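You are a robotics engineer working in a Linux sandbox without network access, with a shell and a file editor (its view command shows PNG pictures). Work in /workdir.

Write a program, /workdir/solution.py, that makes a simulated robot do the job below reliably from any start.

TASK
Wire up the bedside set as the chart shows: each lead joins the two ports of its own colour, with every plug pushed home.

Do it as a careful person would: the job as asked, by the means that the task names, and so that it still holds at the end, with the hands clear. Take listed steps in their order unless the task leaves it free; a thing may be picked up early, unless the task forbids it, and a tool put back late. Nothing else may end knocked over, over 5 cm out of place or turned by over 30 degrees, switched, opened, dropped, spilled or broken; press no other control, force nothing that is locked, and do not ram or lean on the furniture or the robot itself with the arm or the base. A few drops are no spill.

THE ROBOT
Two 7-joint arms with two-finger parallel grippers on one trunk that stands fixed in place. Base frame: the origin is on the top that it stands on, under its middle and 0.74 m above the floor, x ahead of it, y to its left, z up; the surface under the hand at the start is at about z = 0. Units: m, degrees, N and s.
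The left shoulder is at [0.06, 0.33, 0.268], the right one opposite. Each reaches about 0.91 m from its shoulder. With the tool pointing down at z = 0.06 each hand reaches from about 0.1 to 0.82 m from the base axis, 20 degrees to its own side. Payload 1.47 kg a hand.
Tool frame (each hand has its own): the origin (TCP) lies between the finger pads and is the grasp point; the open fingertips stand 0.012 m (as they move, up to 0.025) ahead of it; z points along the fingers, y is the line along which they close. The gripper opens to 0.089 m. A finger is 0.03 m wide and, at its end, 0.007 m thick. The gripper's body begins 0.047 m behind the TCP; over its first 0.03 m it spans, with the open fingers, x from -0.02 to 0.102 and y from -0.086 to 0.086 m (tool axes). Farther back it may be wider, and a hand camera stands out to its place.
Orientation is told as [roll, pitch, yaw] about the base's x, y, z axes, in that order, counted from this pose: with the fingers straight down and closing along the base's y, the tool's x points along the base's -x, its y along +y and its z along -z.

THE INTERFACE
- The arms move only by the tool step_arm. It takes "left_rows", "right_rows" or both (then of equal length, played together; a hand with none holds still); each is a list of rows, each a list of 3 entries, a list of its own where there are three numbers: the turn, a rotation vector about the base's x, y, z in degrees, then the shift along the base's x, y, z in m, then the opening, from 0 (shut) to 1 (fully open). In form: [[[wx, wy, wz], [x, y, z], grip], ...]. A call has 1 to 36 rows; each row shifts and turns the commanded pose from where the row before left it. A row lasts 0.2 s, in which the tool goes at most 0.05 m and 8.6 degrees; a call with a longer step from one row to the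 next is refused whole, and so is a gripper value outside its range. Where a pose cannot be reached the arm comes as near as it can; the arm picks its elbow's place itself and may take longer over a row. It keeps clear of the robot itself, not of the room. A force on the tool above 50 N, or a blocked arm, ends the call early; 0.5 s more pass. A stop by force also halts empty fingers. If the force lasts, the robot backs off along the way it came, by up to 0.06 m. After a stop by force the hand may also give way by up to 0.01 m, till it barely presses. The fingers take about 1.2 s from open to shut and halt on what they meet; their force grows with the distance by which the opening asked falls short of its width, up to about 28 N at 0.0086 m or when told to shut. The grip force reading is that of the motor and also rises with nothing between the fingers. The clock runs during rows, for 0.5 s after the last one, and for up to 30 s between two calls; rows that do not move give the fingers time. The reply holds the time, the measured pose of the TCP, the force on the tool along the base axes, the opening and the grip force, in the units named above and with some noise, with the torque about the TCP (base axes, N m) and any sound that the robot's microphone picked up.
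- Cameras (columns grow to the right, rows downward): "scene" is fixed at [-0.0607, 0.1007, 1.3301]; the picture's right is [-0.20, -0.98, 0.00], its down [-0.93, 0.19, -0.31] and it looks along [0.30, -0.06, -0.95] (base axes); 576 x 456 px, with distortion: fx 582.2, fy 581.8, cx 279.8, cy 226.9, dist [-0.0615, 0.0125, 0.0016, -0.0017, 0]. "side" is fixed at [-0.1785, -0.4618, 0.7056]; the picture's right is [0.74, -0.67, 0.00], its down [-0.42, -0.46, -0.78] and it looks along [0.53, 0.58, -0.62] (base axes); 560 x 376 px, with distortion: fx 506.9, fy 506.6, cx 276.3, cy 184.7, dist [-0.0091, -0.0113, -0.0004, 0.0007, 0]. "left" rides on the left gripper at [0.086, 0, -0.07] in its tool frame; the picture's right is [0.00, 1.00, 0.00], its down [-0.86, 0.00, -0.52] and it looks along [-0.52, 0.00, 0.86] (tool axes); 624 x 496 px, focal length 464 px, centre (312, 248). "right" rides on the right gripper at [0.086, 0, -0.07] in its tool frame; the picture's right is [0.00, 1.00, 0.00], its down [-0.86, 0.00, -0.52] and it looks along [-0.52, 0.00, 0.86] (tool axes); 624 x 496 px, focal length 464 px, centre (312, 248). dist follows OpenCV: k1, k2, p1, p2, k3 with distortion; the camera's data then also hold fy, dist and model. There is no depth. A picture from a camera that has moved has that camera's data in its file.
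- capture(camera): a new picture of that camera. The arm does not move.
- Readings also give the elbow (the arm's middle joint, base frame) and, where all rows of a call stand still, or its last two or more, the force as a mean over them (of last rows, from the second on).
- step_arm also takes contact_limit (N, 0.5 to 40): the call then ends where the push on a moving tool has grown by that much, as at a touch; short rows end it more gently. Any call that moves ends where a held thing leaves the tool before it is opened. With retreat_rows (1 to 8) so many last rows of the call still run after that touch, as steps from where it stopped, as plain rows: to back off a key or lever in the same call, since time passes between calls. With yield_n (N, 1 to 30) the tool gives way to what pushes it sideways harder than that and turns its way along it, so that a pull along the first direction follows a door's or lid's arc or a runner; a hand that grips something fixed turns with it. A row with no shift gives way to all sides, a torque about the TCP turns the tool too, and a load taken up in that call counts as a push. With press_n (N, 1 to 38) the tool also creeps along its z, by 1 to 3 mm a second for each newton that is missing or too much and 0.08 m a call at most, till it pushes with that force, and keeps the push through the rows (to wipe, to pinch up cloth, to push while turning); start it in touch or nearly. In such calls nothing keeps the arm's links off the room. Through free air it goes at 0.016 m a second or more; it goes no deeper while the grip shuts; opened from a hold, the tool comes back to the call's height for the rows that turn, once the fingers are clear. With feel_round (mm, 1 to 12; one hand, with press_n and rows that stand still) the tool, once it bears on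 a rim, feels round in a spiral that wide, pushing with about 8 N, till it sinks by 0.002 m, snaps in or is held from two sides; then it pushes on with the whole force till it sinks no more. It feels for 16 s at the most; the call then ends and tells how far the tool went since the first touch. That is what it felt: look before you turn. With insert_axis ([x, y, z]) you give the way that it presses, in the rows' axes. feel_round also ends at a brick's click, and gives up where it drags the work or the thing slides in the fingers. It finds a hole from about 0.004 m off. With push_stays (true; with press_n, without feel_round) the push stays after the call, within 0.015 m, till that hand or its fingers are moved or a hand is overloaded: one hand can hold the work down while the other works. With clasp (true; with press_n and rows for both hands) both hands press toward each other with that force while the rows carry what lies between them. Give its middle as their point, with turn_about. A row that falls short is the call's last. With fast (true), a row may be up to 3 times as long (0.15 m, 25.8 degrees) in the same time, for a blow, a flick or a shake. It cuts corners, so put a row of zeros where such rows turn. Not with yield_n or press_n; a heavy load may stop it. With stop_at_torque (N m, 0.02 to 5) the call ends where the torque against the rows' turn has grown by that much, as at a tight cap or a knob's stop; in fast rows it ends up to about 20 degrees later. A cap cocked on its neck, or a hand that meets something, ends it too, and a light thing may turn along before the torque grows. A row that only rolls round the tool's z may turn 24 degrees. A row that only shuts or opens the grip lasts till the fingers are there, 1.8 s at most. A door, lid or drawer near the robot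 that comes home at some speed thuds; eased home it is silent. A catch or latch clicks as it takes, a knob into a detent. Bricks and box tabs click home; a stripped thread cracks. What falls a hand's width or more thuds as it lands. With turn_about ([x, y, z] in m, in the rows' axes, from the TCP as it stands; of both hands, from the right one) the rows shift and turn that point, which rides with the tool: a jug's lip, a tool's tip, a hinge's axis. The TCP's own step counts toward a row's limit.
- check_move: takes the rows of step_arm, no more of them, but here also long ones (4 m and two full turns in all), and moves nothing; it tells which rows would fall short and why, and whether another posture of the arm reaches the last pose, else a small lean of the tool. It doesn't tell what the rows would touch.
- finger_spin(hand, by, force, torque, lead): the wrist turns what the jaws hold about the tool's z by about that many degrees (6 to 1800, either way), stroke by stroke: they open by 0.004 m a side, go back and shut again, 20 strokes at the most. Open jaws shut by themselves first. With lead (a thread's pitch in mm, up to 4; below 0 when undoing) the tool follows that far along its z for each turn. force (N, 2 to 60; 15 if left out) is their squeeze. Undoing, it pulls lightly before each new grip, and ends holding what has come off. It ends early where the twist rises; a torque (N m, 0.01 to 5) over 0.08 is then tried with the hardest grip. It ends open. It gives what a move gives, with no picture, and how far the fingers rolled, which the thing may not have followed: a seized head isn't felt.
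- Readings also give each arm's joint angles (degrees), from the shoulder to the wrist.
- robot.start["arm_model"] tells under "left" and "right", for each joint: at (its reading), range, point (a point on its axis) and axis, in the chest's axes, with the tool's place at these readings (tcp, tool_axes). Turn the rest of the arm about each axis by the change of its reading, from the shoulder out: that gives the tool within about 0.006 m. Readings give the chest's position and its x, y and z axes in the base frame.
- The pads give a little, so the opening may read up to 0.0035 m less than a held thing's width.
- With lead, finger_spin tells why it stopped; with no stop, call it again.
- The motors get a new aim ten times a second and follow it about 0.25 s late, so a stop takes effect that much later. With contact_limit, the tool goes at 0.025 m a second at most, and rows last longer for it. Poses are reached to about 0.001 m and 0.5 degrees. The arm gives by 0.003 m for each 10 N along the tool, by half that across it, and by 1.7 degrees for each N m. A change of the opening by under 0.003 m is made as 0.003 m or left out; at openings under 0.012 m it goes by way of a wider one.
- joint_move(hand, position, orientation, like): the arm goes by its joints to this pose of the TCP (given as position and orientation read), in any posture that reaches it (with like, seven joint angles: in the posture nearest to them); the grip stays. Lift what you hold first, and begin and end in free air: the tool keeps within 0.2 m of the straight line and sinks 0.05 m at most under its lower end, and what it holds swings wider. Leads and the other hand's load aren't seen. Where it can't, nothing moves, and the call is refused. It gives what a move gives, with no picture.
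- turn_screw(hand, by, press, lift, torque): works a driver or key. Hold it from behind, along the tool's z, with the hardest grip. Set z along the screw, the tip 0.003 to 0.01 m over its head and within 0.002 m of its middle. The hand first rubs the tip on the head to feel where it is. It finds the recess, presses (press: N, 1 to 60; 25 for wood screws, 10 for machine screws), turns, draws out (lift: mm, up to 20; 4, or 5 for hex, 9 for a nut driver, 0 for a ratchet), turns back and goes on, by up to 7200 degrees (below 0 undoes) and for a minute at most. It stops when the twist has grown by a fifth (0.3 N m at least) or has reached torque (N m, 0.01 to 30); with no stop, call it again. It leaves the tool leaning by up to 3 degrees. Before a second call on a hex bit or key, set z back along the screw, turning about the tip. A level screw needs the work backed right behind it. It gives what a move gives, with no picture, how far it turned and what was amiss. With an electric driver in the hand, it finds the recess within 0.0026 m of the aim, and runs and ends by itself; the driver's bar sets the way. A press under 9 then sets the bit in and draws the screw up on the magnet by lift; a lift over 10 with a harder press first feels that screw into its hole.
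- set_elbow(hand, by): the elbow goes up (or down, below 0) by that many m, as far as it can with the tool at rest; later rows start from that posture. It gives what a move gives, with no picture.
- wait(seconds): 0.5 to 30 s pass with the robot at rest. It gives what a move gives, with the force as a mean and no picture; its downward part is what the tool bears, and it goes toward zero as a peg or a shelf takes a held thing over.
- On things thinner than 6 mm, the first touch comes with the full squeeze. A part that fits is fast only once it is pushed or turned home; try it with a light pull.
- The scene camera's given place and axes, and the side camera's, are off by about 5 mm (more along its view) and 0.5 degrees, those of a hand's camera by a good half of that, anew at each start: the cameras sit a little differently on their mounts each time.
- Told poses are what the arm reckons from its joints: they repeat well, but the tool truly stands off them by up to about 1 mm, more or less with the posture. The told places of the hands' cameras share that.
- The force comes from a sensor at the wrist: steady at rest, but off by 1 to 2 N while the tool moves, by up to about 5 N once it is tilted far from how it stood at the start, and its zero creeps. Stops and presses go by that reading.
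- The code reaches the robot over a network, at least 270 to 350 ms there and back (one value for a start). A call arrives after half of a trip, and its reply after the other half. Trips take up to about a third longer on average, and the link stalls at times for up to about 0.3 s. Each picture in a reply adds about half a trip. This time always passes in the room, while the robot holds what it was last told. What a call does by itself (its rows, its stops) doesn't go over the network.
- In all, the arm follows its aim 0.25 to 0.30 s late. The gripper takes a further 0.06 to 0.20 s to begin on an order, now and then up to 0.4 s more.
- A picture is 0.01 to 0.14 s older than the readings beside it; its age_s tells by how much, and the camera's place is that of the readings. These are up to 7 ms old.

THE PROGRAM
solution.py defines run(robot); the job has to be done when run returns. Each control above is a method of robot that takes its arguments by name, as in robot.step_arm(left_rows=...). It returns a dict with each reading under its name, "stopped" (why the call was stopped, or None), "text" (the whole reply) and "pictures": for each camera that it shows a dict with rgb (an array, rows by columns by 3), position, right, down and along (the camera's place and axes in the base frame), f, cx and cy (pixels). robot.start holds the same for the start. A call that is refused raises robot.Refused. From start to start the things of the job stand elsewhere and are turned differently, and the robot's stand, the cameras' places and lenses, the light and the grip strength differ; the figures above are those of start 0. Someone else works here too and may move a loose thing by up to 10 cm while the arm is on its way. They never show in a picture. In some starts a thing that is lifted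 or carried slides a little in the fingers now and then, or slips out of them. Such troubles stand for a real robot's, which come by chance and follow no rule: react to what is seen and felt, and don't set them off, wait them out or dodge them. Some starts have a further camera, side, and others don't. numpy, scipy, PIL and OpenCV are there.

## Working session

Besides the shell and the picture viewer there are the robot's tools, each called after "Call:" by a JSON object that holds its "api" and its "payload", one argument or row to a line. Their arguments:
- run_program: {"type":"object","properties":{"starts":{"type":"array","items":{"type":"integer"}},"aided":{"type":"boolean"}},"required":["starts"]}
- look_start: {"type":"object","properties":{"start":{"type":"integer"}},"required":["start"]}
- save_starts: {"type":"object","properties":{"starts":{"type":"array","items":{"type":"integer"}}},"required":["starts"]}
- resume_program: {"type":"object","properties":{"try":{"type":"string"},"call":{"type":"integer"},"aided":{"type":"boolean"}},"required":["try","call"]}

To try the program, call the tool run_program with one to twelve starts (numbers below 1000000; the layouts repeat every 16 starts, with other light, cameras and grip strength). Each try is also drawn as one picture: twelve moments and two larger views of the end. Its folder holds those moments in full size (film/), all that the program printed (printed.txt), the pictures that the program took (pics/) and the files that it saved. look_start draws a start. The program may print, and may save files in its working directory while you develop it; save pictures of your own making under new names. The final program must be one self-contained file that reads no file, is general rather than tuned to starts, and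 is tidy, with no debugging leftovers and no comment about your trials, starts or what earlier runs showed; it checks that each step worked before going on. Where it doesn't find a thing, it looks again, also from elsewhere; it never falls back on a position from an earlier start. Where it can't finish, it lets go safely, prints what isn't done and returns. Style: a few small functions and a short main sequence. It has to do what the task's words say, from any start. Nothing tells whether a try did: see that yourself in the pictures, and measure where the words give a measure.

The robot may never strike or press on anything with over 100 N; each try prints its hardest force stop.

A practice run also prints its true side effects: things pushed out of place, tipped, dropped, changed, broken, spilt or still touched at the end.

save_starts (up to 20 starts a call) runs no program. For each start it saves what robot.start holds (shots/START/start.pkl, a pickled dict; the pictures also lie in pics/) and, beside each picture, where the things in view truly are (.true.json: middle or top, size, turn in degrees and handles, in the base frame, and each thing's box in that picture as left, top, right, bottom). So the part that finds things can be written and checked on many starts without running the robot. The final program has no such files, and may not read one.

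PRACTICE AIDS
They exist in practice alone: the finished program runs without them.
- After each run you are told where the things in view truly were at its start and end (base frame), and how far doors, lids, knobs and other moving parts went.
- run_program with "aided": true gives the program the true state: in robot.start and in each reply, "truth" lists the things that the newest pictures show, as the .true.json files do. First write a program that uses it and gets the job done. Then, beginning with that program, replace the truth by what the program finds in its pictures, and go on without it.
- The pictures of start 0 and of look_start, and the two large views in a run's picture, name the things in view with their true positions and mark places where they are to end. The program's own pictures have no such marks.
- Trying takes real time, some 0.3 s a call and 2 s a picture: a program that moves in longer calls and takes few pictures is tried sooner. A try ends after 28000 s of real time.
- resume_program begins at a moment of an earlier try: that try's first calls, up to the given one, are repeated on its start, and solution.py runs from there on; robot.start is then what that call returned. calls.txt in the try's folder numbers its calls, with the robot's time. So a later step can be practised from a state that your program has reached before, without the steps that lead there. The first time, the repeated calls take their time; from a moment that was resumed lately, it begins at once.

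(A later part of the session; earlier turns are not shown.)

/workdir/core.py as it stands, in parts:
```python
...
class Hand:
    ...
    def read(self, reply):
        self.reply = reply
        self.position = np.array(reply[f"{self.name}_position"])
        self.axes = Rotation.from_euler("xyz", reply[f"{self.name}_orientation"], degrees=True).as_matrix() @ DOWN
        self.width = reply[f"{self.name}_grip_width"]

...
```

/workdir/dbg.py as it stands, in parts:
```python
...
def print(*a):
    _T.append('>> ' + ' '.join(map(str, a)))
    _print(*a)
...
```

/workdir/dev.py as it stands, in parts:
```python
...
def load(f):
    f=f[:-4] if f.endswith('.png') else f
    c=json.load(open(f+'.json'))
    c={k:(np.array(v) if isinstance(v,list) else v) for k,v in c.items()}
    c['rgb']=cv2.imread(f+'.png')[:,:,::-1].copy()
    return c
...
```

```bash
cd /workdir; sed -n 330,700p core.py
```

```text
            if is_loose(plug, view, ports):
                found.append(plug)
    for plug in sorted(found, key=lambda plug: -plug.match):
        if len(plugs) < len(empty) and all(apart(plug.centre, other.centre) > 0.02 for other in plugs):
            plugs.append(plug)
    if len(plugs) == 1:
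        empty = [min(empty, key=lambda port: apart(port.place, plugs[0].centre))]
    for plug, port in zip(sorted(plugs, key=lambda p: p.centre[1]), sorted(empty, key=lambda p: p.place[1])):
        plug.port = port
    return plugs


def clutter(views, ports, plug):
    """Points on all leads but for this plug and its own stretch of cord; plugged cords hang high."""
    own = [(plug.centre + x * direction(plug.heading), KINDS[plug.colour].width / 2 + 0.0065)
           for x in (-0.011, 0, 0.011)] + [(point, 0.0065) for point in plug.cord]
    points = []
    for view, colour in product(views, KINDS):
        mask = view.mask(colour)
        for centre, radius in own if colour == plug.colour else []:
            pixel = np.round(view.project(centre)).astype(int).tolist()
            cv2.circle(mask, pixel, int(radius * view.scale(centre)) + 1, 0, -1)
        pixels = pixels_of(cv2.morphologyEx(mask, cv2.MORPH_OPEN, np.ones((2, 2))))[::2]
        height = np.full(len(pixels), CORD)
        for port in ports:
            if port.colour == colour and port.state != "empty":
                away = apart(view.at_height(pixels, port.place[2]), port.place)
                height = np.maximum(height, np.interp(away, [0.06, 0.17], [port.place[2], CORD]))
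        points.append(view.at_height(pixels, height))
    return np.vstack(points)


# ---------------------------------------------------------------- the arms

class Arm:
    """An arm's kinematics, worked out for many postures (rows of seven joint angles) at once."""

    def __init__(self, start, name):
        model = start["arm_model"][name]
        self.side = 1 if name == "left" else -1
        self.rest, self.limits = np.array(model["at"]), np.array(model["range"])
        self.points = np.vstack([model["point"], model["tcp"]]) + start["chest position"]
        self.joint_axes, self.tool_axes = np.array(model["axis"]), np.array(model["tool_axes"]).T
        self.shoulder = self.points[0]
        self.outer_limit = self.side * self.shoulder[1] + 0.05  # the joints stay within this, off the side walls

    def frames(self, postures):
        """The places of the joints and the TCP, the joints' axes and the tool's axes."""
        turn, points, axes = np.eye(3), [np.tile(self.shoulder, (len(postures), 1))], []
        for n, angles in enumerate((postures - self.rest).T):
            turn = turn @ Rotation.from_rotvec(np.outer(angles, self.joint_axes[n]), degrees=True).as_matrix()
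            axes.append(turn @ self.joint_axes[n])
            points.append(points[-1] + turn @ (self.points[n + 1] - self.points[n]))
        return np.stack(points, axis=1), np.stack(axes, axis=1), turn @ self.tool_axes

    def strain(self, postures, points):
        """Grows near the joints' limits, the side walls and the camera mast; infinite if too near."""
        to_limits = np.minimum(postures - self.limits[:, 0], self.limits[:, 1] - postures) - [5, 5, 5, 2, 5, 5, 5]
        to_wall = self.outer_limit - self.side * points[:, 3:5, 1]
        to_mast = apart(np.linspace(points[:, 3], points[:, 4], 4, axis=1), STILL) - 0.2
        return sum(weight * np.where(ease < 0, np.inf, np.maximum(1 - ease, 0) ** 2).sum(axis=1)
                   for weight, ease in ((1, to_limits / 10), (4, to_wall / 0.04), (1, to_mast / 0.04)))

    def follow(self, postures, poses):
        """Leads postures through poses with the least joint motion, as rows do: (postures, worst strain)."""
        worst = np.zeros(len(postures))
        for position, axes in poses:
            for _ in range(25):
                points, joint_axes, tool_axes = self.frames(postures)
                worst = np.maximum(worst, self.strain(postures, points))
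                turn = Rotation.from_matrix(axes @ tool_axes.swapaxes(1, 2)).as_rotvec()
                error = np.hstack([position - points[:, 7], turn])
                steps = np.linalg.norm(error * [25, 25, 25, 4, 4, 4], axis=1)
                if steps.max() < 0.03:
                    break
                jacobian = np.dstack([np.cross(joint_axes, points[:, 7:] - points[:, :7]), joint_axes])
                change = (error / np.maximum(steps, 1)[:, None])[:, None] @ np.linalg.pinv(jacobian, 0.01)
                postures = postures + np.degrees(change[:, 0])
            worst[steps >= 0.03] = np.inf
        return postures, worst

    def bearing(self, position):
        """How far the arm has to swing inward to face a point."""
        return -self.side * heading_of(position - self.shoulder)

    def stretch(self, position):
        """A cost for reaching across to the other arm's side."""
        bearing = self.bearing(position)
        return 0.004 * bearing + 0.15 * max(bearing - 58, 0) + 40 * max(apart(position, self.shoulder) - 0.6, 0)

    def best_posture(self, poses):
        """The posture at the first pose from which rows lead most easily through the others, or None."""
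        bearing, heading = self.bearing(poses[0].position), heading_of(-poses[0].axes[:, 0])
        swivels = np.arange(-72.0, 73, 12)
        seeds = np.array([[bearing + s, -30, -s, 135, 0, 60, bearing + self.side * heading - 180] for s in swivels])
        postures = wrapped(self.follow(seeds, poses[:1])[0])
        cost = self.follow(postures, poses)[1] + np.abs(swivels) / 200
        return postures[cost.argmin()] if np.isfinite(cost.min()) else None

    def reaches(self, poses):
        return self.best_posture(poses) is not None


class Hand:
    """One arm with its gripper and camera; keeps track of the commanded pose (aim)."""

    def __init__(self, robot, name):
        self.robot, self.name, self.arm = robot, name, Arm(robot.start, name)
        self.opening, self.parked, self.other = FULL_OPENING, False, None
        self.camera_shift = np.zeros(3)
        self.read(robot.start)
        self.aim, self.aim_axes = self.position, self.axes
        self.first_sight = View(robot.start["pictures"][name]), self.position, self.axes

    def read(self, reply):
        self.reply = reply
        self.position = np.array(reply[f"{self.name}_position"])
        self.axes = Rotation.from_euler("xyz", reply[f"{self.name}_orientation"], degrees=True).as_matrix() @ DOWN
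        self.width = reply[f"{self.name}_grip_width"]

    @property
    def holding(self):
        """Whether the shut fingers still have something between them."""
        return self.width > CORD / 2

    def expect(self, reply, position, axes):
        """Takes in the reply to a move toward this pose; tells whether the tool got there."""
        self.read(reply)
        arrived = (not reply["stopped"] and np.linalg.norm(self.position - position) < 0.004
                   and Rotation.from_matrix(self.axes @ axes.T).magnitude() < np.radians(3))
        self.aim, self.aim_axes = (position, axes) if arrived else (self.position, self.axes)
        return arrived

    def row(self, turn, shift):
        return [turn.tolist(), shift.tolist(), float(self.opening / FULL_OPENING)]

    def step(self, turn, shift, count, **options):
        rows = [self.row(turn / count, shift / count)] * count
        reply = self.robot.step_arm(**{f"{self.name}_rows": rows}, **options)
        axes = Rotation.from_rotvec(turn, degrees=True).as_matrix() @ self.aim_axes
        return self.expect(reply, self.aim + shift, axes)

    def move(self, position, axes=None, pace=0.025, **options):
        """Goes straight to a pose, by at most pace in a row; tells whether it arrived."""
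        turn, shift = STILL if axes is None else turn_between(self.aim_axes, axes), position - self.aim
        count = int(max(np.linalg.norm(shift) / pace, np.linalg.norm(turn) / 8)) + 1
        return self.step(turn, shift, min(count, 36), **options)

    def grip(self, opening):
        self.opening = opening
        self.step(STILL, STILL, 1)

    def can_follow(self, poses):
        """The robot's own word on whether rows lead through these poses."""
        rows = [self.row(turn_between(a.axes, b.axes), b.position - a.position)
                for a, b in zip([Pose(self.aim, self.aim_axes)] + poses, poses)]
        return "every row is in reach" in self.robot.check_move(**{f"{self.name}_rows": rows})["text"]

    def travel(self, pose, then=()):
        """Goes through free air to a pose, in a posture fit for the poses that follow; tells whether it arrived."""
        posture = self.arm.best_posture([pose, *then])
        if posture is None:
            return False
        self.parked = False
        orientation = Rotation.from_matrix(pose.axes @ DOWN).as_euler("xyz", degrees=True)
        try:
            reply = self.robot.joint_move(hand=self.name, position=pose.position.tolist(),
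                                          orientation=orientation.tolist(), like=posture.tolist())
        except self.robot.Refused:
            return False
        return self.expect(reply, *pose)

    def park(self):
        """Gets out of the other arm's way, low enough for the wrist to stay under the wall shelf."""
        side = self.arm.side
        if not self.parked:
            self.parked = self.travel(tool_pose([0.33, side * (self.arm.outer_limit - 0.07), 0.44], side * 60, 0))

    def withdraw(self, opening):
        """Lets go and rises clear; where a taut cord clings to the fingers, gives way to it first."""
        self.grip(opening)
        back = level(self.aim_axes[:, 0], 0)
        self.move(self.aim + 0.04 * UP + 0.003 * back, contact_limit=3)
        for _ in range(6):
            pull = level(self.reply[f"{self.name}_ft_force"], 0)
            if np.linalg.norm(pull) > 2.5:
                self.move(self.aim + 0.015 * direction(heading_of(pull)), contact_limit=4)
            if self.move(level(self.aim + 0.01 * back, HOVER), contact_limit=3):
                break
        else:
            self.move(level(self.aim, HOVER), pace=0.003)
        self.grip(FULL_OPENING)

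    def picture(self):
        return self.robot.capture(camera=self.name)["pictures"][self.name]

    def look(self, ports=()):
        view = View(self.picture(), self.camera_shift)
        for port in ports:
            view.hide_patch(port)
        return view

    def calibrate(self, pictures):
        """Finds how far the camera sits off its told place from where it sees the open fingertips."""
        (view, position, axes), tips = self.first_sight, fingertip_pixels(pictures)
        points = position + OPEN_TIP * [[1, -1, 1], [1, 1, 1]] @ axes.T
        if len(tips) == 2:
            fit = least_squares(lambda shift: (view.project(points - shift @ view.axes) - tips).ravel(), np.zeros(3))
            if np.abs(fit.fun).max() < 6 and np.linalg.norm(fit.x) < 0.018:
                self.camera_shift = fit.x


# ---------------------------------------------------------------- choosing what to take, and how

@dataclass(eq=False)
class Grasp:
    style: str                      # "insert", or to move it first: "carry" (by the plug), "drag" (by the cord)
    point: np.ndarray               # on the lead, between the pads
    along: float                    # heading of the lead there
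    width: float
    lean: float
    cost: float = 0.0
    clearance: float = 0.0007       # of the fingertips over the table
    hand: Hand = None
    skew: float = 0.0               # the fingers' heading against the lead's
    end: Pose = None                # where the tool lets go again

    @property
    def heading(self):
        return wrapped(self.along + self.skew)

    @property
    def opening(self):
        return max(self.width + 0.009, 0.015) + 2 * HALF_FINGER * abs(np.sin(np.radians(self.skew)))

    def pose(self, point, heading):
        """The tool's pose that has the held point here; on the table, the fingertips just clear it."""
        axes = turned(heading, self.lean) @ DOWN
        rise = -TIP * axes[2, 2] + HALF_FINGER * abs(axes[2, 0]) + self.clearance - self.point[2]
        return Pose(point + axes[:, 2] * rise / axes[2, 2], axes)

    @property
    def start(self):
        return self.pose(self.point, self.heading)

    @property
    def carry_height(self):
        return self.start.position[2] + (0.012 if self.style == "drag" else 0.05)

    def seated(self, port):
        return self.pose(port.seat - GRIP_BACK * port.inward, port.heading)

    def route(self, end):
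        """The poses that the tool goes through, from above the lead to above where it lets go."""
        run_up = RUN_UP * end.axes[:, 0] if self.style == "insert" else 0
        return [at_level(self.start, HOVER), self.start, at_level(self.start, self.carry_height),
                Pose(level(end.position + run_up, self.carry_height), end.axes), end, at_level(end, HOVER)]


def clear_of_devices(grasp, port):
    (position, axes), side = grasp.start, grasp.opening / 2
    corners = np.array([[-HALF_FINGER, side + 0.008, TIP], [-0.016, side + 0.03, -0.02],
                        [-0.02, 0.06, -0.05], [0.11, 0.06, -0.05], [-0.04, 0.02, -0.08]])
    corners = position + np.vstack([corners, corners * [1, -1, 1]]) @ axes.T
    return port.gap(corners[corners[:, 2] < DEVICE_HEIGHT]).min() > 0.004


def crowding(grasp, points):
    """A cost for other things where the fingers go, or across the nose of a plug that is to go in."""
    along, across, _ = ((points - grasp.point) @ turned(grasp.heading)).T
    beside = np.abs(across) - grasp.opening / 2 - 0.006 - 0.25 * points[:, 2]
    if grasp.clearance > CORD:
        beside = np.where(points[:, 2] > CORD, beside, np.abs(across) - grasp.width / 2 - CORD)
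    room = np.maximum(np.abs(along) - HALF_FINGER - 0.002, beside)
    if grasp.style == "insert":
        room = np.minimum(room, np.maximum(np.abs(along - 0.015) - 0.022, np.abs(across) - grasp.width / 2))
    least = np.sort(np.append(room, [1, 1, 1]))[2] * 1000
    return np.clip(2 - least, 0, 4) + 0.3 * max(-least, 0)


def holds(plug):
    """How a plug's lead may be held, by either hand; a high hold clears cords that lie beside the plug."""
    width, way, cord = KINDS[plug.colour].width, direction(plug.heading), plug.cord
    yield Grasp("insert", plug.centre - GRIP_BACK * way, plug.heading, width, PUSH_LEAN, 3 * plug.covers)
    for back in (-0.008, GRIP_BACK, 0.016):
        point, cost = plug.centre - back * way, 1 + 20 * abs(back)
        yield Grasp("carry", point, plug.heading, width, 0, cost + 1, clearance=CORD + 0.0007)
        for lean in (PUSH_LEAN, 0, 18, 30):
            yield Grasp("carry", point, plug.heading, width, lean, cost + 0.02 * abs(lean))
    for n in range(2, len(cord) - 2, 2):
        yield Grasp("drag", cord[n], heading_of(cord[n - 2] - cord[n + 2]), CORD, 0, 1.7 + 0.1 * n)


def grasps(hands, plug, points):
    """All ways for these hands to take a plug's lead, the most promising first."""
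    port, options = plug.port, []
    points = points[apart(points, plug.centre) < 0.23]
    for hold, hand, skew in product(holds(plug), hands, range(-24, 25, 8)):
        grasp = replace(hold, hand=hand, skew=skew)
        if 0.1 < apart(grasp.point, hand.arm.shoulder) < 0.72 and clear_of_devices(grasp, port):
            grasp.cost += max(hand.arm.stretch(grasp.point), hand.arm.stretch(port.seat)) + 0.03 * abs(skew)
            grasp.cost += crowding(grasp, points) + port.setbacks[hand.name, grasp.style]
            options.append(grasp)
    return sorted(options, key=lambda grasp: grasp.cost)


def room_around(places, points):
    """For each row of places, how far the nearest of the points is from them."""
    return cKDTree(np.vstack([points[:, :2], [9, 9]])).query(places[..., :2])[0].min(axis=-1)


def free_spot(grasp, plug, points, turn):
    """Where to let go for the plug to lie clear before its port, turned by so much: (cost, tool's pose)."""
    port, mate = plug.port, plug.port.mate
    grid = np.array(list(product(np.arange(-0.215, -0.04, 0.01), np.arange(-0.15, 0.155, 0.01), [0])))
    spots = level(port.place, plug.centre[2]) + grid @ turned(port.heading).T
    ends = spots + turned(turn) @ (grasp.point - plug.centre)
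    shifts, lengths = ends - grasp.point, apart(ends, grasp.point)
    outlines = spots[:, None] + np.outer(np.linspace(-0.03, 0.03, 5), direction(plug.heading + turn))
    costs = 100 * np.maximum(0.035 - room_around(outlines, points), 0)
    costs += 100 * np.maximum(0.03 - room_around(outlines, plug.cords_to_come), 0)
    costs += 5 * apart(grid, np.array([-0.08, 0, 0])) + 3 * lengths + 0.02 * abs(plug.heading + turn - port.heading)
    costs += 50 * np.maximum(0.272 - apart(spots, grasp.hand.arm.shoulder), 0)
    if mate.state != "empty":
        tether = max(port.span + 0.08, apart(plug.centre, mate.seat) - 0.02)
        costs += 100 * np.maximum(apart(spots, mate.seat) - tether, 0)
    if grasp.style == "drag":
        pulled = shifts @ direction(heading_of(grasp.point - plug.centre))
        ways = grasp.point + shifts[:, None] * np.linspace(0.2, 1, 8)[:, None]
        costs += 100 * np.maximum(np.maximum(0.03, 0.75 * lengths) - pulled, 0)
        costs += 150 * np.maximum(0.025 - room_around(ways, points[points[:, 2] > 0.007]), 0)
    return costs.min(), grasp.pose(ends[costs.argmin()], grasp.along + turn)


def end_choices(grasp, plug, points):
    """Where this grasp may take the plug, each as (cost, tool's pose)."""
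    if grasp.style == "insert":
        yield 0, grasp.seated(plug.port)
    elif grasp.hand.arm.reaches([at_level(grasp.start, HOVER), grasp.start]):
        for part in (1, 0.5, 0):
            yield free_spot(grasp, plug, points, part * wrapped(plug.port.heading - plug.heading))


def best_grasp(options, plug, points):
    """The cheapest of the options that the arm can see through to the end, or None."""
    best = None
    for grasp in options:
        if best and grasp.cost > best.cost - 0.5:
            break
        for cost, end in end_choices(grasp, plug, points):
            if best and grasp.cost + cost >= best.cost:
                break
            if grasp.hand.arm.reaches(grasp.route(end)):
                best = replace(grasp, cost=grasp.cost + cost, end=end)
    return best


def cord_to_come(plug, plugs):
    """Points on the nearer half of the bow that a plug's cord is likely to make once the plug is in."""
    port, mate = plug.port, plug.port.mate
    end, heading = next(((p.centre, p.heading) for p in plugs if p.port is mate), (mate.seat, mate.heading))
    bow, t = 0.09 + 0.5 * port.span, np.linspace(0, 1, 50)[:, None]
    curve = ((1 - t) ** 3 * port.seat + 3 * t * (1 - t) ** 2 * (port.seat - bow * port.inward)
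             + 3 * t ** 2 * (1 - t) * (end - bow * direction(heading)) + t ** 3 * end)
    return np.vstack([curve[:25], port.place - t * 0.1 * port.inward])


def foresee_cords(plugs):
    cords = {plug: cord_to_come(plug, plugs) for plug in plugs}
    for plug in plugs:
        others = [other for other in plugs if other.colour != plug.colour]
```

```bash
cd /workdir; sed -n 700,1010p core.py; cat dbg.py; cat dev.py; cat t_ports.py
```

```text
        others = [other for other in plugs if other.colour != plug.colour]
        plug.covers = sum(apart(cords[plug], other.centre).min() < 0.03 for other in others)
        plug.cords_to_come = np.vstack([np.empty((0, 3))] + [cords[other] for other in others])


def next_pick(hands, views, plugs, ports):
    """The plug to deal with next and its grasp: first those out of reach for plugging in, then the inner leads."""
    foresee_cords(plugs)
    picks = []
    for plug in plugs:
        points = clutter(views, ports, plug)
        options = grasps(hands, plug, points)
        grasp = best_grasp(options, plug, points)
        if grasp:
            pluggable = best_grasp([option for option in options if option.style == "insert"], plug, points)
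            urgent = not pluggable and not plug.port.setbacks
            picks.append((grasp.cost + 4 * plug.port.gap(plug.centre) + 8 * plug.port.span - 5 * urgent, plug, grasp))
    return min(picks, key=lambda pick: pick[0])[1:] if picks else (None, None)


# ---------------------------------------------------------------- handling a plug

def pinched(grasp):
    """Whether the fingers are as far apart as the thing that they should hold."""
    excess = grasp.hand.width - grasp.width
    return -0.003 < excess < 0.005 if grasp.style == "drag" else -0.0013 < excess < 0.0009


def aim_again(plug, planned, ports):
    """Looks at the plug from close by; gives its grasp anew, or None if it can't be had as planned."""
    hand, port = planned.hand, plug.port
    above, axes = at_level(planned.pose(plug.centre - 0.01 * direction(planned.heading), planned.heading), HOVER)
    if not (hand.travel(Pose(above - port.inward * max(0.03 - port.gap(above), 0), axes))
            or hand.travel(at_level(planned.start, HOVER))):
        return None
    view = hand.look(ports)
    fit = fit_plug(view, plug.colour, plug.centre, [plug.heading])
    if fit.match < LEAST_MATCH:
        return None
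    seen = replace(plug, centre=fit.centre, heading=fit.heading, cord=fit.cord)
    points = clutter([view], ports, seen)
    return best_grasp([grasp for grasp in grasps([hand], seen, points) if grasp.cost < planned.cost + 3], seen, points)


def feel_down(hand, position):
    """Lowers the tool to just below a position or till the fingers touch; gives how far above it they rest."""
    if hand.position[2] < position[2] + 0.009 or hand.move(position + 0.008 * UP, pace=0.005, contact_limit=4):
        hand.move(position - 0.003 * UP, pace=0.002, contact_limit=3)
    return hand.position[2] - position[2]


def take(grasp):
    """Sets the fingers down beside the lead, closer if they meet something; tells whether they shut on it."""
    hand, position = grasp.hand, grasp.start.position
    above, *route = grasp.route(grasp.end)
    hand.grip(grasp.opening)
    if not (hand.travel(above, route) and hand.can_follow(route) and hand.move(position + 0.055 * UP)):
        return False
    rest = feel_down(hand, position)
    if 0.002 < rest < grasp.width - grasp.clearance - 0.003:
        hand.move(hand.aim + 0.0015 * UP)
        hand.grip(grasp.width + 0.002)
        rest = feel_down(hand, position)
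    if rest > 0.003:
        return False
    hand.move(position + np.clip(rest + 0.0007, 0, 0.001) * UP)
    hand.grip(0)
    return pinched(grasp)


def lift(grasp, port):
    """Raises the lead off the table; tells whether it came along."""
    hand = grasp.hand
    return hand.move(level(hand.aim - 0.005 * port.inward, grasp.carry_height), contact_limit=6) and pinched(grasp)


def lay_down(hand, pose):
    """Takes what the hand holds to a spot, or not quite as far as the cords let it, and sets it on the table."""
    back = direction(heading_of(hand.aim - pose.position))
    if hand.holding and not hand.move(*at_level(pose, hand.aim[2]), contact_limit=4):
        hand.move(hand.aim + 0.015 * back, contact_limit=4)
    if hand.holding:
        hand.move(level(hand.aim, pose.position[2] + 0.001), pace=0.004, contact_limit=4)


def bring_to_port(grasp, port):
    """Carries the plug to just before its port; tells whether it is there and still held rightly."""
    hand, (home, axes) = grasp.hand, grasp.end
    run_up = level(home - RUN_UP * port.inward, hand.aim[2])
    if not (hand.move(hand.aim - port.inward * max(port.gap(run_up) - port.gap(hand.aim), 0), contact_limit=5)
            and hand.move(run_up, axes, contact_limit=5)):
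        return False
    slid = seen_ahead(hand.look(), port.colour, port.seat + hand.position - home, port.heading)
    if not pinched(grasp) or slid is None or abs(slid - 0.001) > 0.004:
        return False
    return hand.move(home - (KINDS[port.colour].nose + 0.009) * port.inward, contact_limit=5)


def press(hand, port, rows, **options):
    """Presses the plug into its port, if the fingers still have it; tells whether it snapped home."""
    if not hand.holding:
        return False
    hand.step(STILL, STILL, rows, insert_axis=port.inward.tolist(), **options)
    return "snap" in hand.reply["text"]


def press_on(hand, port):
    """Pushes a plug that is in its hole, letting it find its own line; tells whether it snapped home."""
    return press(hand, port, 15, press_n=22, yield_n=1)


def push_home(grasp, port):
    """Feels for the hole, more widely after each failure, and pushes the plug in; tells whether it snapped home."""
    hand, home, entered = grasp.hand, grasp.end.position, KINDS[port.colour].nose - 0.004
    hand.move(home - entered * port.inward, pace=0.003, contact_limit=3)
    spiral = min(4 + 2 * port.setbacks["push"], 8)
    if press(hand, port, 10, press_n=28, feel_round=spiral, turn_about=(port.place - home).tolist()):
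        return True
    port.setbacks["push"] += 1
    return (home - hand.position) @ port.inward < entered and press_on(hand, port)


def take_back(grasp, port):
    """Draws the plug lightly away from its port and lays it down for a fresh grip; one that sticks stays in."""
    hand = grasp.hand
    hand.move(hand.aim - port.inward * max(0.055 - port.gap(hand.aim), 0), pace=0.001, contact_limit=6)
    if port.gap(hand.position) > 0.045:
        hand.move(level(hand.aim, grasp.carry_height), contact_limit=5)
        lay_down(hand, grasp.pose(level(port.seat - 0.07 * port.inward, grasp.point[2]), port.heading))


def deliver(grasp, port):
    """Takes a gripped plug into its port or to its free spot, else sets it down; tells whether it snapped home."""
    hand = grasp.hand
    if not lift(grasp, port):
        lay_down(hand, grasp.start)
    elif grasp.style != "insert":
        lay_down(hand, grasp.end)
        port.setbacks[hand.name, "insert"] = port.setbacks[hand.other.name, "insert"] = 0
    elif bring_to_port(grasp, port) and push_home(grasp, port):
        return True
    else:
        take_back(grasp, port)
    return False


def hand_for(hands, port):
    return min(hands, key=lambda hand: apart(hand.arm.shoulder, port.place))


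def inspect(hands, port, ports, felt_home=False):
    """Sees from close above whether the port has a plug, and as deep as when it was felt home; gives the depth."""
    nearer = hand_for(hands, port)
    for hand in (nearer, nearer.other):
        hand.other.park()
        if hand.travel(tool_pose(level(port.place - 0.035 * port.inward, HOVER), port.heading, 18)):
            break
    depth = seen_ahead(hand.look(ports), port.colour, port.seat, port.heading)
    if felt_home and depth is not None:
        port.depth = max(depth, -0.004)
    port.state = "empty" if depth is None else "home" if depth > port.depth - 0.0008 else "loose"
    return depth


def work_on(hands, plug, planned, ports):
    """One pick: plugs the plug in, or moves it to where it can be taken. Tells whether it got hold of it."""
    hand, port = planned.hand, plug.port
    hand.other.park()
    grasp = aim_again(plug, planned, ports)
    held = bool(grasp) and take(grasp)
    snapped = held and deliver(grasp, port)
    if not (held and hand.holding):
        print(f"A {port.colour} plug {'slipped out of the fingers' if held else 'could not be gripped'}.")
    if grasp:
        hand.withdraw(grasp.opening)
    if held and grasp.style == "insert":
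        inspect(hands, port, ports, snapped)
    if port.state == "empty":
        port.setbacks[hand.name, (grasp or planned).style] += 1
    return held


def push_again(hands, port, ports):
    """Pushes on a plug that looks short of home; one that has never snapped and still won't is taken out."""
    hand, kind = hand_for(hands, port), KINDS[port.colour]
    depth = inspect(hands, port, ports)
    if port.state != "loose":
        return
    print(f"A {port.colour} plug looks short of home and is pushed again.")
    port.setbacks["press"] += 1
    grasp = Grasp("insert", kind.height / 2 * UP, port.heading, kind.width, PUSH_LEAN, hand=hand)
    home = grasp.seated(port)
    hold = Pose(home.position + min(depth - 0.001, -0.001) * port.inward, home.axes)
    hand.other.park()
    hand.grip(grasp.opening)
    felt_home = False
    if hand.travel(at_level(hold, HOVER), [hold, home]) and hand.move(hold.position, pace=0.005, contact_limit=4):
        hand.grip(0)
        felt_home = press_on(hand, port) or (hand.holding and port.was_home)
        if not felt_home and port.setbacks["press"] % 2 == 0:
            take_back(grasp, port)
    hand.withdraw(grasp.opening)
    inspect(hands, port, ports, felt_home)


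# ---------------------------------------------------------------- the job

def survey(hand, ahead, inward):
    """Views of the devices' fronts from four places low before them."""
    side, pictures = hand.arm.side, []
    hand.other.park()
    for y in (0.32, 0.22, 0.12, 0.02):
        hand.travel(tool_pose([0.30 + 0.1 * y + ahead, side * (y - inward), 0.18], side * 65 * y, -18))
        pictures.append(hand.picture())
    hand.calibrate(pictures)
    return [View(picture, hand.camera_shift) for picture in pictures]


def find_ports(hands):
    """Looks along the devices, if need be again from other places; gives all ports or none."""
    views = []
    for ahead, inward in ((0, 0), (-0.03, 0.06), (0.04, 0.03)):
        views += [view for hand in hands for view in survey(hand, ahead, inward)]
        found = [(colour, place) for colour in KINDS for place in port_places(views, colour)]
        if len(found) == 2 * len(KINDS):
            places = np.array([place for _, place in found])
            heading = -np.degrees(np.arctan(np.polyfit(places[:, 1], places[:, 0], 1)[0]))
            ports = [Port(colour, place, heading) for colour, place in found]
            for first, second in zip(ports[::2], ports[1::2]):
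                first.mate, second.mate = second, first
            return ports
    return []


def look_over(hands, ports, misses):
    """Both hands look down on the table; after rounds without success, from somewhere else."""
    ahead, spread = ((0, 0.17), (-0.05, 0.12), (0.04, 0.21), (-0.08, 0.2))[misses % 4]
    middle = (min(ports, key=lambda p: p.place[1]).place + max(ports, key=lambda p: p.place[1]).place) / 2
    for hand in sorted(hands, key=lambda hand: hand.parked):
        offset = turned(ports[0].heading) @ [ahead - 0.09, hand.arm.side * spread, 0]
        hand.travel(tool_pose(level(middle + offset, 0.36), ports[0].heading, 18))
    return [hand.look(ports) for hand in hands]


def look_closer(hands, empty, ports, misses):
    """A low view of the table before an empty port, from another place after each round without success."""
    port = empty[misses % len(empty)]
    hand, (back, aside) = hand_for(hands, port), ((0.14, 0.04), (0.09, 0), (0.12, -0.05))[misses // len(empty) % 3]
    hand.other.park()
    hand.travel(tool_pose(level(port.place + turned(port.heading) @ [-back, aside, 0], 0.19), port.heading, 18))
    return hand.look(ports)


def next_plug(hands, empty, ports, misses):
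    """Finds the loose plugs and deals with one; where a port may have its plug after all, looks there first."""
    views = look_over(hands, ports, misses)
    if misses:
        views.append(look_closer(hands, empty, ports, misses))
    plugs = [plug for port in ports[::2] for plug in lying_plugs(views, [port, port.mate])]
    plug, grasp = next_pick(hands, views, plugs, ports)
    port = plug.port if plug else empty[misses % len(empty)]
    if not plug or port.was_home:
        inspect(hands, port, ports)
    return bool(plug) and port.state == "empty" and work_on(hands, plug, grasp, ports)


def all_home(hands, ports):
    """The last check: a close look at every port."""
    for port in sorted(ports, key=lambda port: port.place[1]):
        inspect(hands, port, ports)
    return all(port.state == "home" for port in ports)


def wire_up(hands, ports):
    """Deals with one plug a round, till a last look shows all of them home."""
    for hand in hands:
        outermost = max(hand.arm.side * port.place[1] for port in ports)
        hand.arm.outer_limit = max(hand.arm.outer_limit, outermost + 0.2)
    misses = 0
    for _ in range(MAX_ROUNDS):
        empty = [port for port in ports if port.state == "empty"]
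        loose = [port for port in ports if port.state == "loose" and not (empty and port.setbacks["press"] > 3)]
        if loose:
            push_again(hands, loose[0], ports)
        elif empty:
            misses = 0 if next_plug(hands, empty, ports, misses) else misses + 1
        elif all_home(hands, ports):
            return


def report(ports):
    undone = [port for port in ports if port.state != "home"]
    for port in undone:
        print(f"Not done: the {port.colour} port at y = {port.place[1]:.2f} is {port.state}.")
    if not ports:
        print("Not done: the ports were not all found, so no lead is plugged in.")
    elif not undone:
        print("All plugs are home.")


def run(robot):
    hands = [Hand(robot, "left"), Hand(robot, "right")]
    hands[0].other, hands[1].other = hands[1], hands[0]
    ports = find_ports(hands)
    if ports:
        wire_up(hands, ports)
    for hand in hands:
        hand.park()
    report(ports)


# ---- development wrapper
import pickle as _pk, traceback as _tb, time as _time
_T = []; _LOG = []
def _f(a): return np.array2string(np.array(a, float), precision=4, suppress_small=True, separator=',').replace(' ', '')
class _Spy:
    def __init__(s, r): s._r = r; s.start = r.start; s.Refused = r.Refused; s.n = 0
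    def __getattr__(s, name):
        def call(**k):
            import sys
            fr = sys._getframe(1); who = []
            while fr and len(who) < 4:
                if fr.f_code.co_name not in ('step', 'move', 'picture', '<listcomp>', 'wrap', '_travel', 'travel', 'press'): who.append(fr.f_code.co_name)
                fr = fr.f_back
            h = k.get('hand') or k.get('camera') or ('left' if 'left_rows' in k else 'right'); s.n += 1
            try: l = getattr(s._r, name)(**k)
            except s.Refused as e:
                _T.append(f'{s.n} {name} {h} {who[:2]} REFUSED {e} {k.get("position")} {k.get("orientation")}'); raise
            if name == 'capture':
                pic = dict(l['pictures'][h]); pic['png'] = cv2.imencode('.png', pic.pop('rgb'))[1]
                _LOG.append(dict(tag=f'{s.n} ' + [w for w in who if w != 'look'][0], hand=h, pic=pic, truth=l.get('truth')))
            elif name == 'check_move':
                if 'every row is in reach' not in l['text']: _T.append(f'{s.n} check {h} ' + l['text'][:200].replace('\n', ' '))
            else:
                extra = [x[:200] for x in l['text'].split('\n') if not x.startswith(('left', 'right', 'chest', 't:', 'hardest', 'stops so'))]
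                _T.append(f"{s.n} t={l['t']:.0f} {h[0]} {name[:5]} {'<'.join(who[:2])} {_f(l[h+'_position'])} {_f(l[h+'_orientation'])} F{_f(l[h+'_ft_force'])} w{l[h+'_grip_width']} elb{l[h+'_elbow'][1]:.3f} j4={l[h+'_joint angles'][3]:.0f} j7={l[h+'_joint angles'][6]:.0f} {('dq%.0f' % np.abs(np.subtract(k['like'], l[h+'_joint angles'])).max()) if 'like' in k else ''} {extra or ''}")
            return l
        return call
def _d(x):
    if isinstance(x, Plug): return f'Plug({x.colour} {_f(x.centre[:2])} h{x.heading:.0f} m{x.match:.2f} c{len(x.cord)} v{x.covers} ->{x.port.place[1] if x.port else 0:.2f})'
    if isinstance(x, Grasp): return f'Grasp({x.hand.name} {x.style} {_f(x.point[:2])} h{x.along:.0f} sk{x.skew} le{x.lean}{'H' if x.clearance>0.002 else ''} cost{x.cost:.1f} end{_f(x.end.position[:2]) if x.end else 0} h{heading_of(-x.end.axes[:,0]) if x.end else 0:.0f})'
    if isinstance(x, Port): return f'Port({x.colour} {_f(x.place)} {x.heading:.1f})'
    if isinstance(x, (list, tuple)): return '[' + ' '.join(_d(y) for y in x) + ']'
    if isinstance(x, (np.ndarray, float)): return _f(x)
    return str(x)
def _watch(name):
    f = globals()[name]
    def wrap(*a, **k):
        r = f(*a, **k)
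        if name != 'lying_plugs' or r: _T.append(f'## {name} {_d(r)}')
        return r
    globals()[name] = wrap
for _n in ('find_ports', 'lying_plugs', 'next_pick', 'aim_again', 'take', 'bring_to_port', 'inspect'): _watch(_n)
_sa = seen_ahead
def seen_ahead(*a):
    import sys
    r = _sa(*a)
    if sys._getframe(1).f_code.co_name == 'bring_to_port': _T.append(f'## inhand {a[1]} {_d(r)}')
    return r
_tr = Hand.travel
def _travel(s, pose, then=()):
    r = _tr(s, pose, then)
    if not r: _T.append(f'## NOTRAVEL {s.name} {_f(pose.position)}')
    return r
Hand.travel = _travel
_cal = Hand.calibrate
def _calibrate(s, p): _cal(s, p); _T.append(f'## shift {s.name} {_f(s.camera_shift)}')
Hand.calibrate = _calibrate
_print = print
def print(*a):
    _T.append('>> ' + ' '.join(map(str, a)))
    _print(*a)
_wo = work_on
def work_on(hands, plug, planned, ports):
    r = _wo(hands, plug, planned, ports); _T.append(f'>> pick {plug.colour} {planned.hand.name} {planned.style} held={r}: {plug.port.state}'); return r
_run = run
def run(robot):
    try: _run(_Spy(robot))
    except Exception: _print(_tb.format_exc()[-900:])
    finally:
        open('trace.txt', 'w').write('\n'.join(_T) + '\n'); _pk.dump(_LOG, open('log.pkl', 'wb'))
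import numpy as np, cv2, json, glob, os
def load(f):
    f=f[:-4] if f.endswith('.png') else f
    c=json.load(open(f+'.json'))
    c={k:(np.array(v) if isinstance(v,list) else v) for k,v in c.items()}
    c['rgb']=cv2.imread(f+'.png')[:,:,::-1].copy()
    return c
def ray(c,u,v):
    d=c['along']+c['right']*(u-c['cx'])/c['f']+c['down']*(v-c['cy'])/c['f']
    return d/np.linalg.norm(d)
def onplane(c,u,v,ax,val):
    d=ray(c,u,v); return c['position']+d*(val-c['position'][ax])/d[ax]
def proj(c,P):
    q=np.asarray(P)-c['position']; z=q@c['along']
    return np.stack([c['cx']+c['f']*(q@c['right'])/z, c['cy']+c['f']*(q@c['down'])/z],-1)
def tri(rays):
    A=np.zeros((3,3)); b=np.zeros(3)
    for o,d in rays:
        M=np.eye(3)-np.outer(d,d); A+=M; b+=M@o
    p=np.linalg.solve(A,b)
    return p,[round(1000*float(np.linalg.norm(np.cross(p-o,d))),2) for o,d in rays]
import pickle
def log(run):
    L=pickle.load(open(f'runs/{run}/log.pkl','rb'))
    for e in L:
        if 'png' in e['pic']: e['pic']['rgb']=cv2.imdecode(e['pic'].pop('png'),1)
    return L
def up(e,txt=None):
    im=e['pic']['rgb'][::-1,::-1,::-1].copy()
    cv2.putText(im,txt or (e['tag']+' '+e['hand']),(5,20),0,0.6,(255,255,0),1); return im
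PAL=np.array([[150,150,150],[0,0,255],[0,255,255],[0,200,0],[255,60,0],[30,30,30]],np.uint8)
def labimg(v): return PAL[v.labels][::-1,::-1].copy()
import glob,re,pickle,os
from dev import *; from core import *
T={'red':[-0.06,-0.28],'yellow':[0.16,0.04],'green':[-0.11,-0.225],'blue':[0.295,-0.01]}
if not os.path.exists('sight.pkl'):
    D={}
    for d in sorted(glob.glob('runs/02[5-7]_*')):
        t=open(d+'/trace.txt').read(); run=d[5:]
        sh={h:np.array(eval(v)) for h,v in re.findall(r'## shift (\w+) (\S+)',t)}
        L=[e for e in log(run) if 'survey' in e['tag']]
        V=[(e['hand'],View(e['pic'],sh[e['hand']])) for e in L]
        D[run]={c:[(h,)+s for h,v in V for s in port_sightings(v,c)] for c in KINDS}
    pickle.dump(D,open('sight.pkl','wb'))
D=pickle.load(open('sight.pkl','rb'))
def solve(g,z=None,w=0):
    A=[np.eye(3)-np.outer(s[3],s[3]) for s in g]; M=sum(A)+w*np.outer(UP,UP); b=sum(a@s[2] for a,s in zip(A,g))+(w*z*UP if w else 0)
    return np.linalg.solve(M,b)
R={}
for run,S in D.items():
    n=int(run.split('start')[1])%16; off=np.array([-0.05,-0.05,0]) if n==7 else np.array([0,0.1,0]) if n in(10,11) else np.zeros(3)
    G=[];P=[]
    for c in KINDS:
        for y in T[c]:
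            p=off+[0.4285,y,0.036]; P.append(p); G.append([s for s in S[c] if apart(s[1],p)<0.015])
    P=np.array(P); a=np.array([solve(g) for g in G]); zm=np.median(a[:,2])
    b=np.array([solve(g,zm,100) for g in G]); c=np.array([solve(g,0.036,100) for g in G]); d=np.array([solve(g,zm,1) for g in G]); e=np.array([solve(g,0.036,0.5) for g in G])
    f=b.copy(); f[:,0]=np.polyval(np.polyfit(b[:,1],b[:,0],1),b[:,1])
    for k,v in dict(now=a,median=b,const=c,softmed=d,softconst=e,medline=f).items(): R.setdefault(k,[]).append((v-P)*1000)
for k,v in R.items():
    v=np.vstack(v); print(k,'mean',v.mean(0).round(2),'std',v.std(0).round(2),'max',np.abs(v).max(0).round(1))
```

```bash
cd /workdir; ls runs | tr '\n' ' '; echo; ls runs/032_start1608; ls runs/032_start1608/pics | head -20; ls runs | grep 1600; ls runs/*1600/pics | head -12; df -h . | tail -1
```

```text
002_start0 003_start0 004_start0 005_start2 006_start0 007_start0 007_start1 007_start11 007_start7 008_start0 009_start19 009_start21 009_start25 009_start28 010_start17 010_start18 010_start20 010_start22 010_start23 010_start24 010_start26 010_start27 010_start29 010_start30 010_start31 010_start32 011_start3 012_start33 012_start34 012_start39 012_start42 012_start43 012_start47 013_start47 014_start47 015_start47 016_start47 017_start47 018_start47 019_start47 020_start34 021_start49 021_start50 021_start55 021_start58 021_start59 021_start63 022_start55 023_start64 023_start67 023_start68 023_start71 023_start75 023_start79 024_start75 025_start69 025_start70 025_start72 025_start73 025_start76 025_start77 025_start78 025_start81 025_start84 025_start91 026_start100 026_start101 026_start103 026_start106 026_start107 026_start111 026_start96 026_start97 026_start98 026_start99 027_start102 027_start104 027_start105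 027_start108 027_start109 027_start110 027_start113 027_start114 027_start123 027_start127 028_start102 028_start99 029_start99 030_start1600 030_start1601 030_start1602 030_start1603 030_start1604 030_start1605 030_start1606 030_start1607 031_start1608 031_start1609 031_start1610 031_start1611 031_start1612 031_start1613 031_start1614 031_start1615 032_start1608 
calls.txt
film
film.png
log.pkl
pics
printed.txt
solution.py
trace.txt
000_left.json
000_left.png
000_right.json
000_right.png
000_scene.json
000_scene.png
000_side.json
000_side.png
003_left.json
003_left.png
006_left.json
006_left.png
008_left.json
008_left.png
010_left.json
010_left.png
014_right.json
014_right.png
016_right.json
016_right.png
030_start1600
000_left.json
000_left.png
000_right.json
000_right.png
000_scene.json
000_scene.png
000_side.json
000_side.png
003_left.json
003_left.png
006_left.json
006_left.png
/dev/vda        252G  6.7G   75G   9% /
```

```bash
cd /workdir; cat > t_sight.py <<'EOF'
import glob,re,pickle,os,sys
from dev import *; from core import *
T={'red':[-0.06,-0.28],'yellow':[0.16,0.04],'green':[-0.11,-0.225],'blue':[0.295,-0.01]}
def survey_views(d):
    fs=sorted(glob.glob(d+'/pics/*_left.png')+glob.glob(d+'/pics/*_right.png'))
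    out=[]
    for h in('left','right'):
        f=[x for x in fs if h in x]
        first=load(f[0]); pics=[load(x) for x in f[1:5]]
        out.append((h,first,pics))
    return out
if __name__=='__main__':
    d=sys.argv[1]
    print(open(d+'/calls.txt').read()[:1200])
    print(json.load(open(sorted(glob.glob(d+'/pics/*_left.json'))[0])))
    print(sorted(os.listdir(d+'/pics'))[:40:2])
EOF
python3 t_sight.py runs/030_start1600
```

```text
1 2.2 s joint_move
2 4.6 s joint_move
3 5.0 s capture
4 6.7 s joint_move
5 7.1 s capture
6 8.6 s joint_move
7 8.9 s capture
8 10.8 s joint_move
9 11.2 s capture
10 13.7 s joint_move
11 16.0 s joint_move
12 16.5 s capture
13 18.1 s joint_move
14 18.4 s capture
15 20.1 s joint_move
16 20.5 s capture
17 22.4 s joint_move
18 22.9 s capture
19 25.4 s joint_move
20 27.5 s joint_move
21 27.9 s capture
22 28.5 s capture
23 34.0 s joint_move
24 36.2 s joint_move
25 36.6 s capture
26 39.0 s step_arm
27 40.1 s joint_move
28 40.5 s check_move
29 42.2 s step_arm
30 45.1 s step_arm
31 47.2 s step_arm
32 48.3 s step_arm
33 50.0 s step_arm
34 52.9 s step_arm
35 54.4 s step_arm
36 56.4 s step_arm
37 56.8 s capture
38 59.0 s step_arm
39 61.0 s step_arm
40 64.9 s step_arm
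41 66.3 s step_arm
42 68.9 s step_arm
43 72.3 s step_arm
44 74.3 s step_arm
45 75.9 s joint_move
46 76.3 s capture
47 78.2 s joint_move
48 80.3 s joint_move
49 80.6 s capture
50 81.2 s capture
51 86.7 s joint_move
52 88.9 s joint_move
53 89.3 s capture
54 91.7 s step_arm
55 92.8 s joint_move
56 93.2 s check_move
57 94.9 s step_arm
58 97.8 s step_arm
59 99.9 s step_arm
60 101.0 s step_arm
61 102.7 s step_arm
62 105.6 s step_arm
63 10
{'position': [0.3954, 0.1178, 0.3439], 'right': [0.0014, 1.0, 0.0011], 'down': [0.8566, -0.0018, 0.5159], 'along': [0.5159, 0.0002, -0.8566], 'f': 464.2, 'cx': 312.0, 'cy': 248.0, 'age_s': 0.053}
['000_left.json', '000_right.json', '000_scene.json', '000_side.json', '003_left.json', '006_left.json', '008_left.json', '011_left.json', '015_right.json', '017_right.json', '019_right.json', '022_right.json', '026_left.json', '027_right.json', '031_right.json', '046_right.json', '058_right.json', '062_left.json', '063_right.json', '067_right.json']
```

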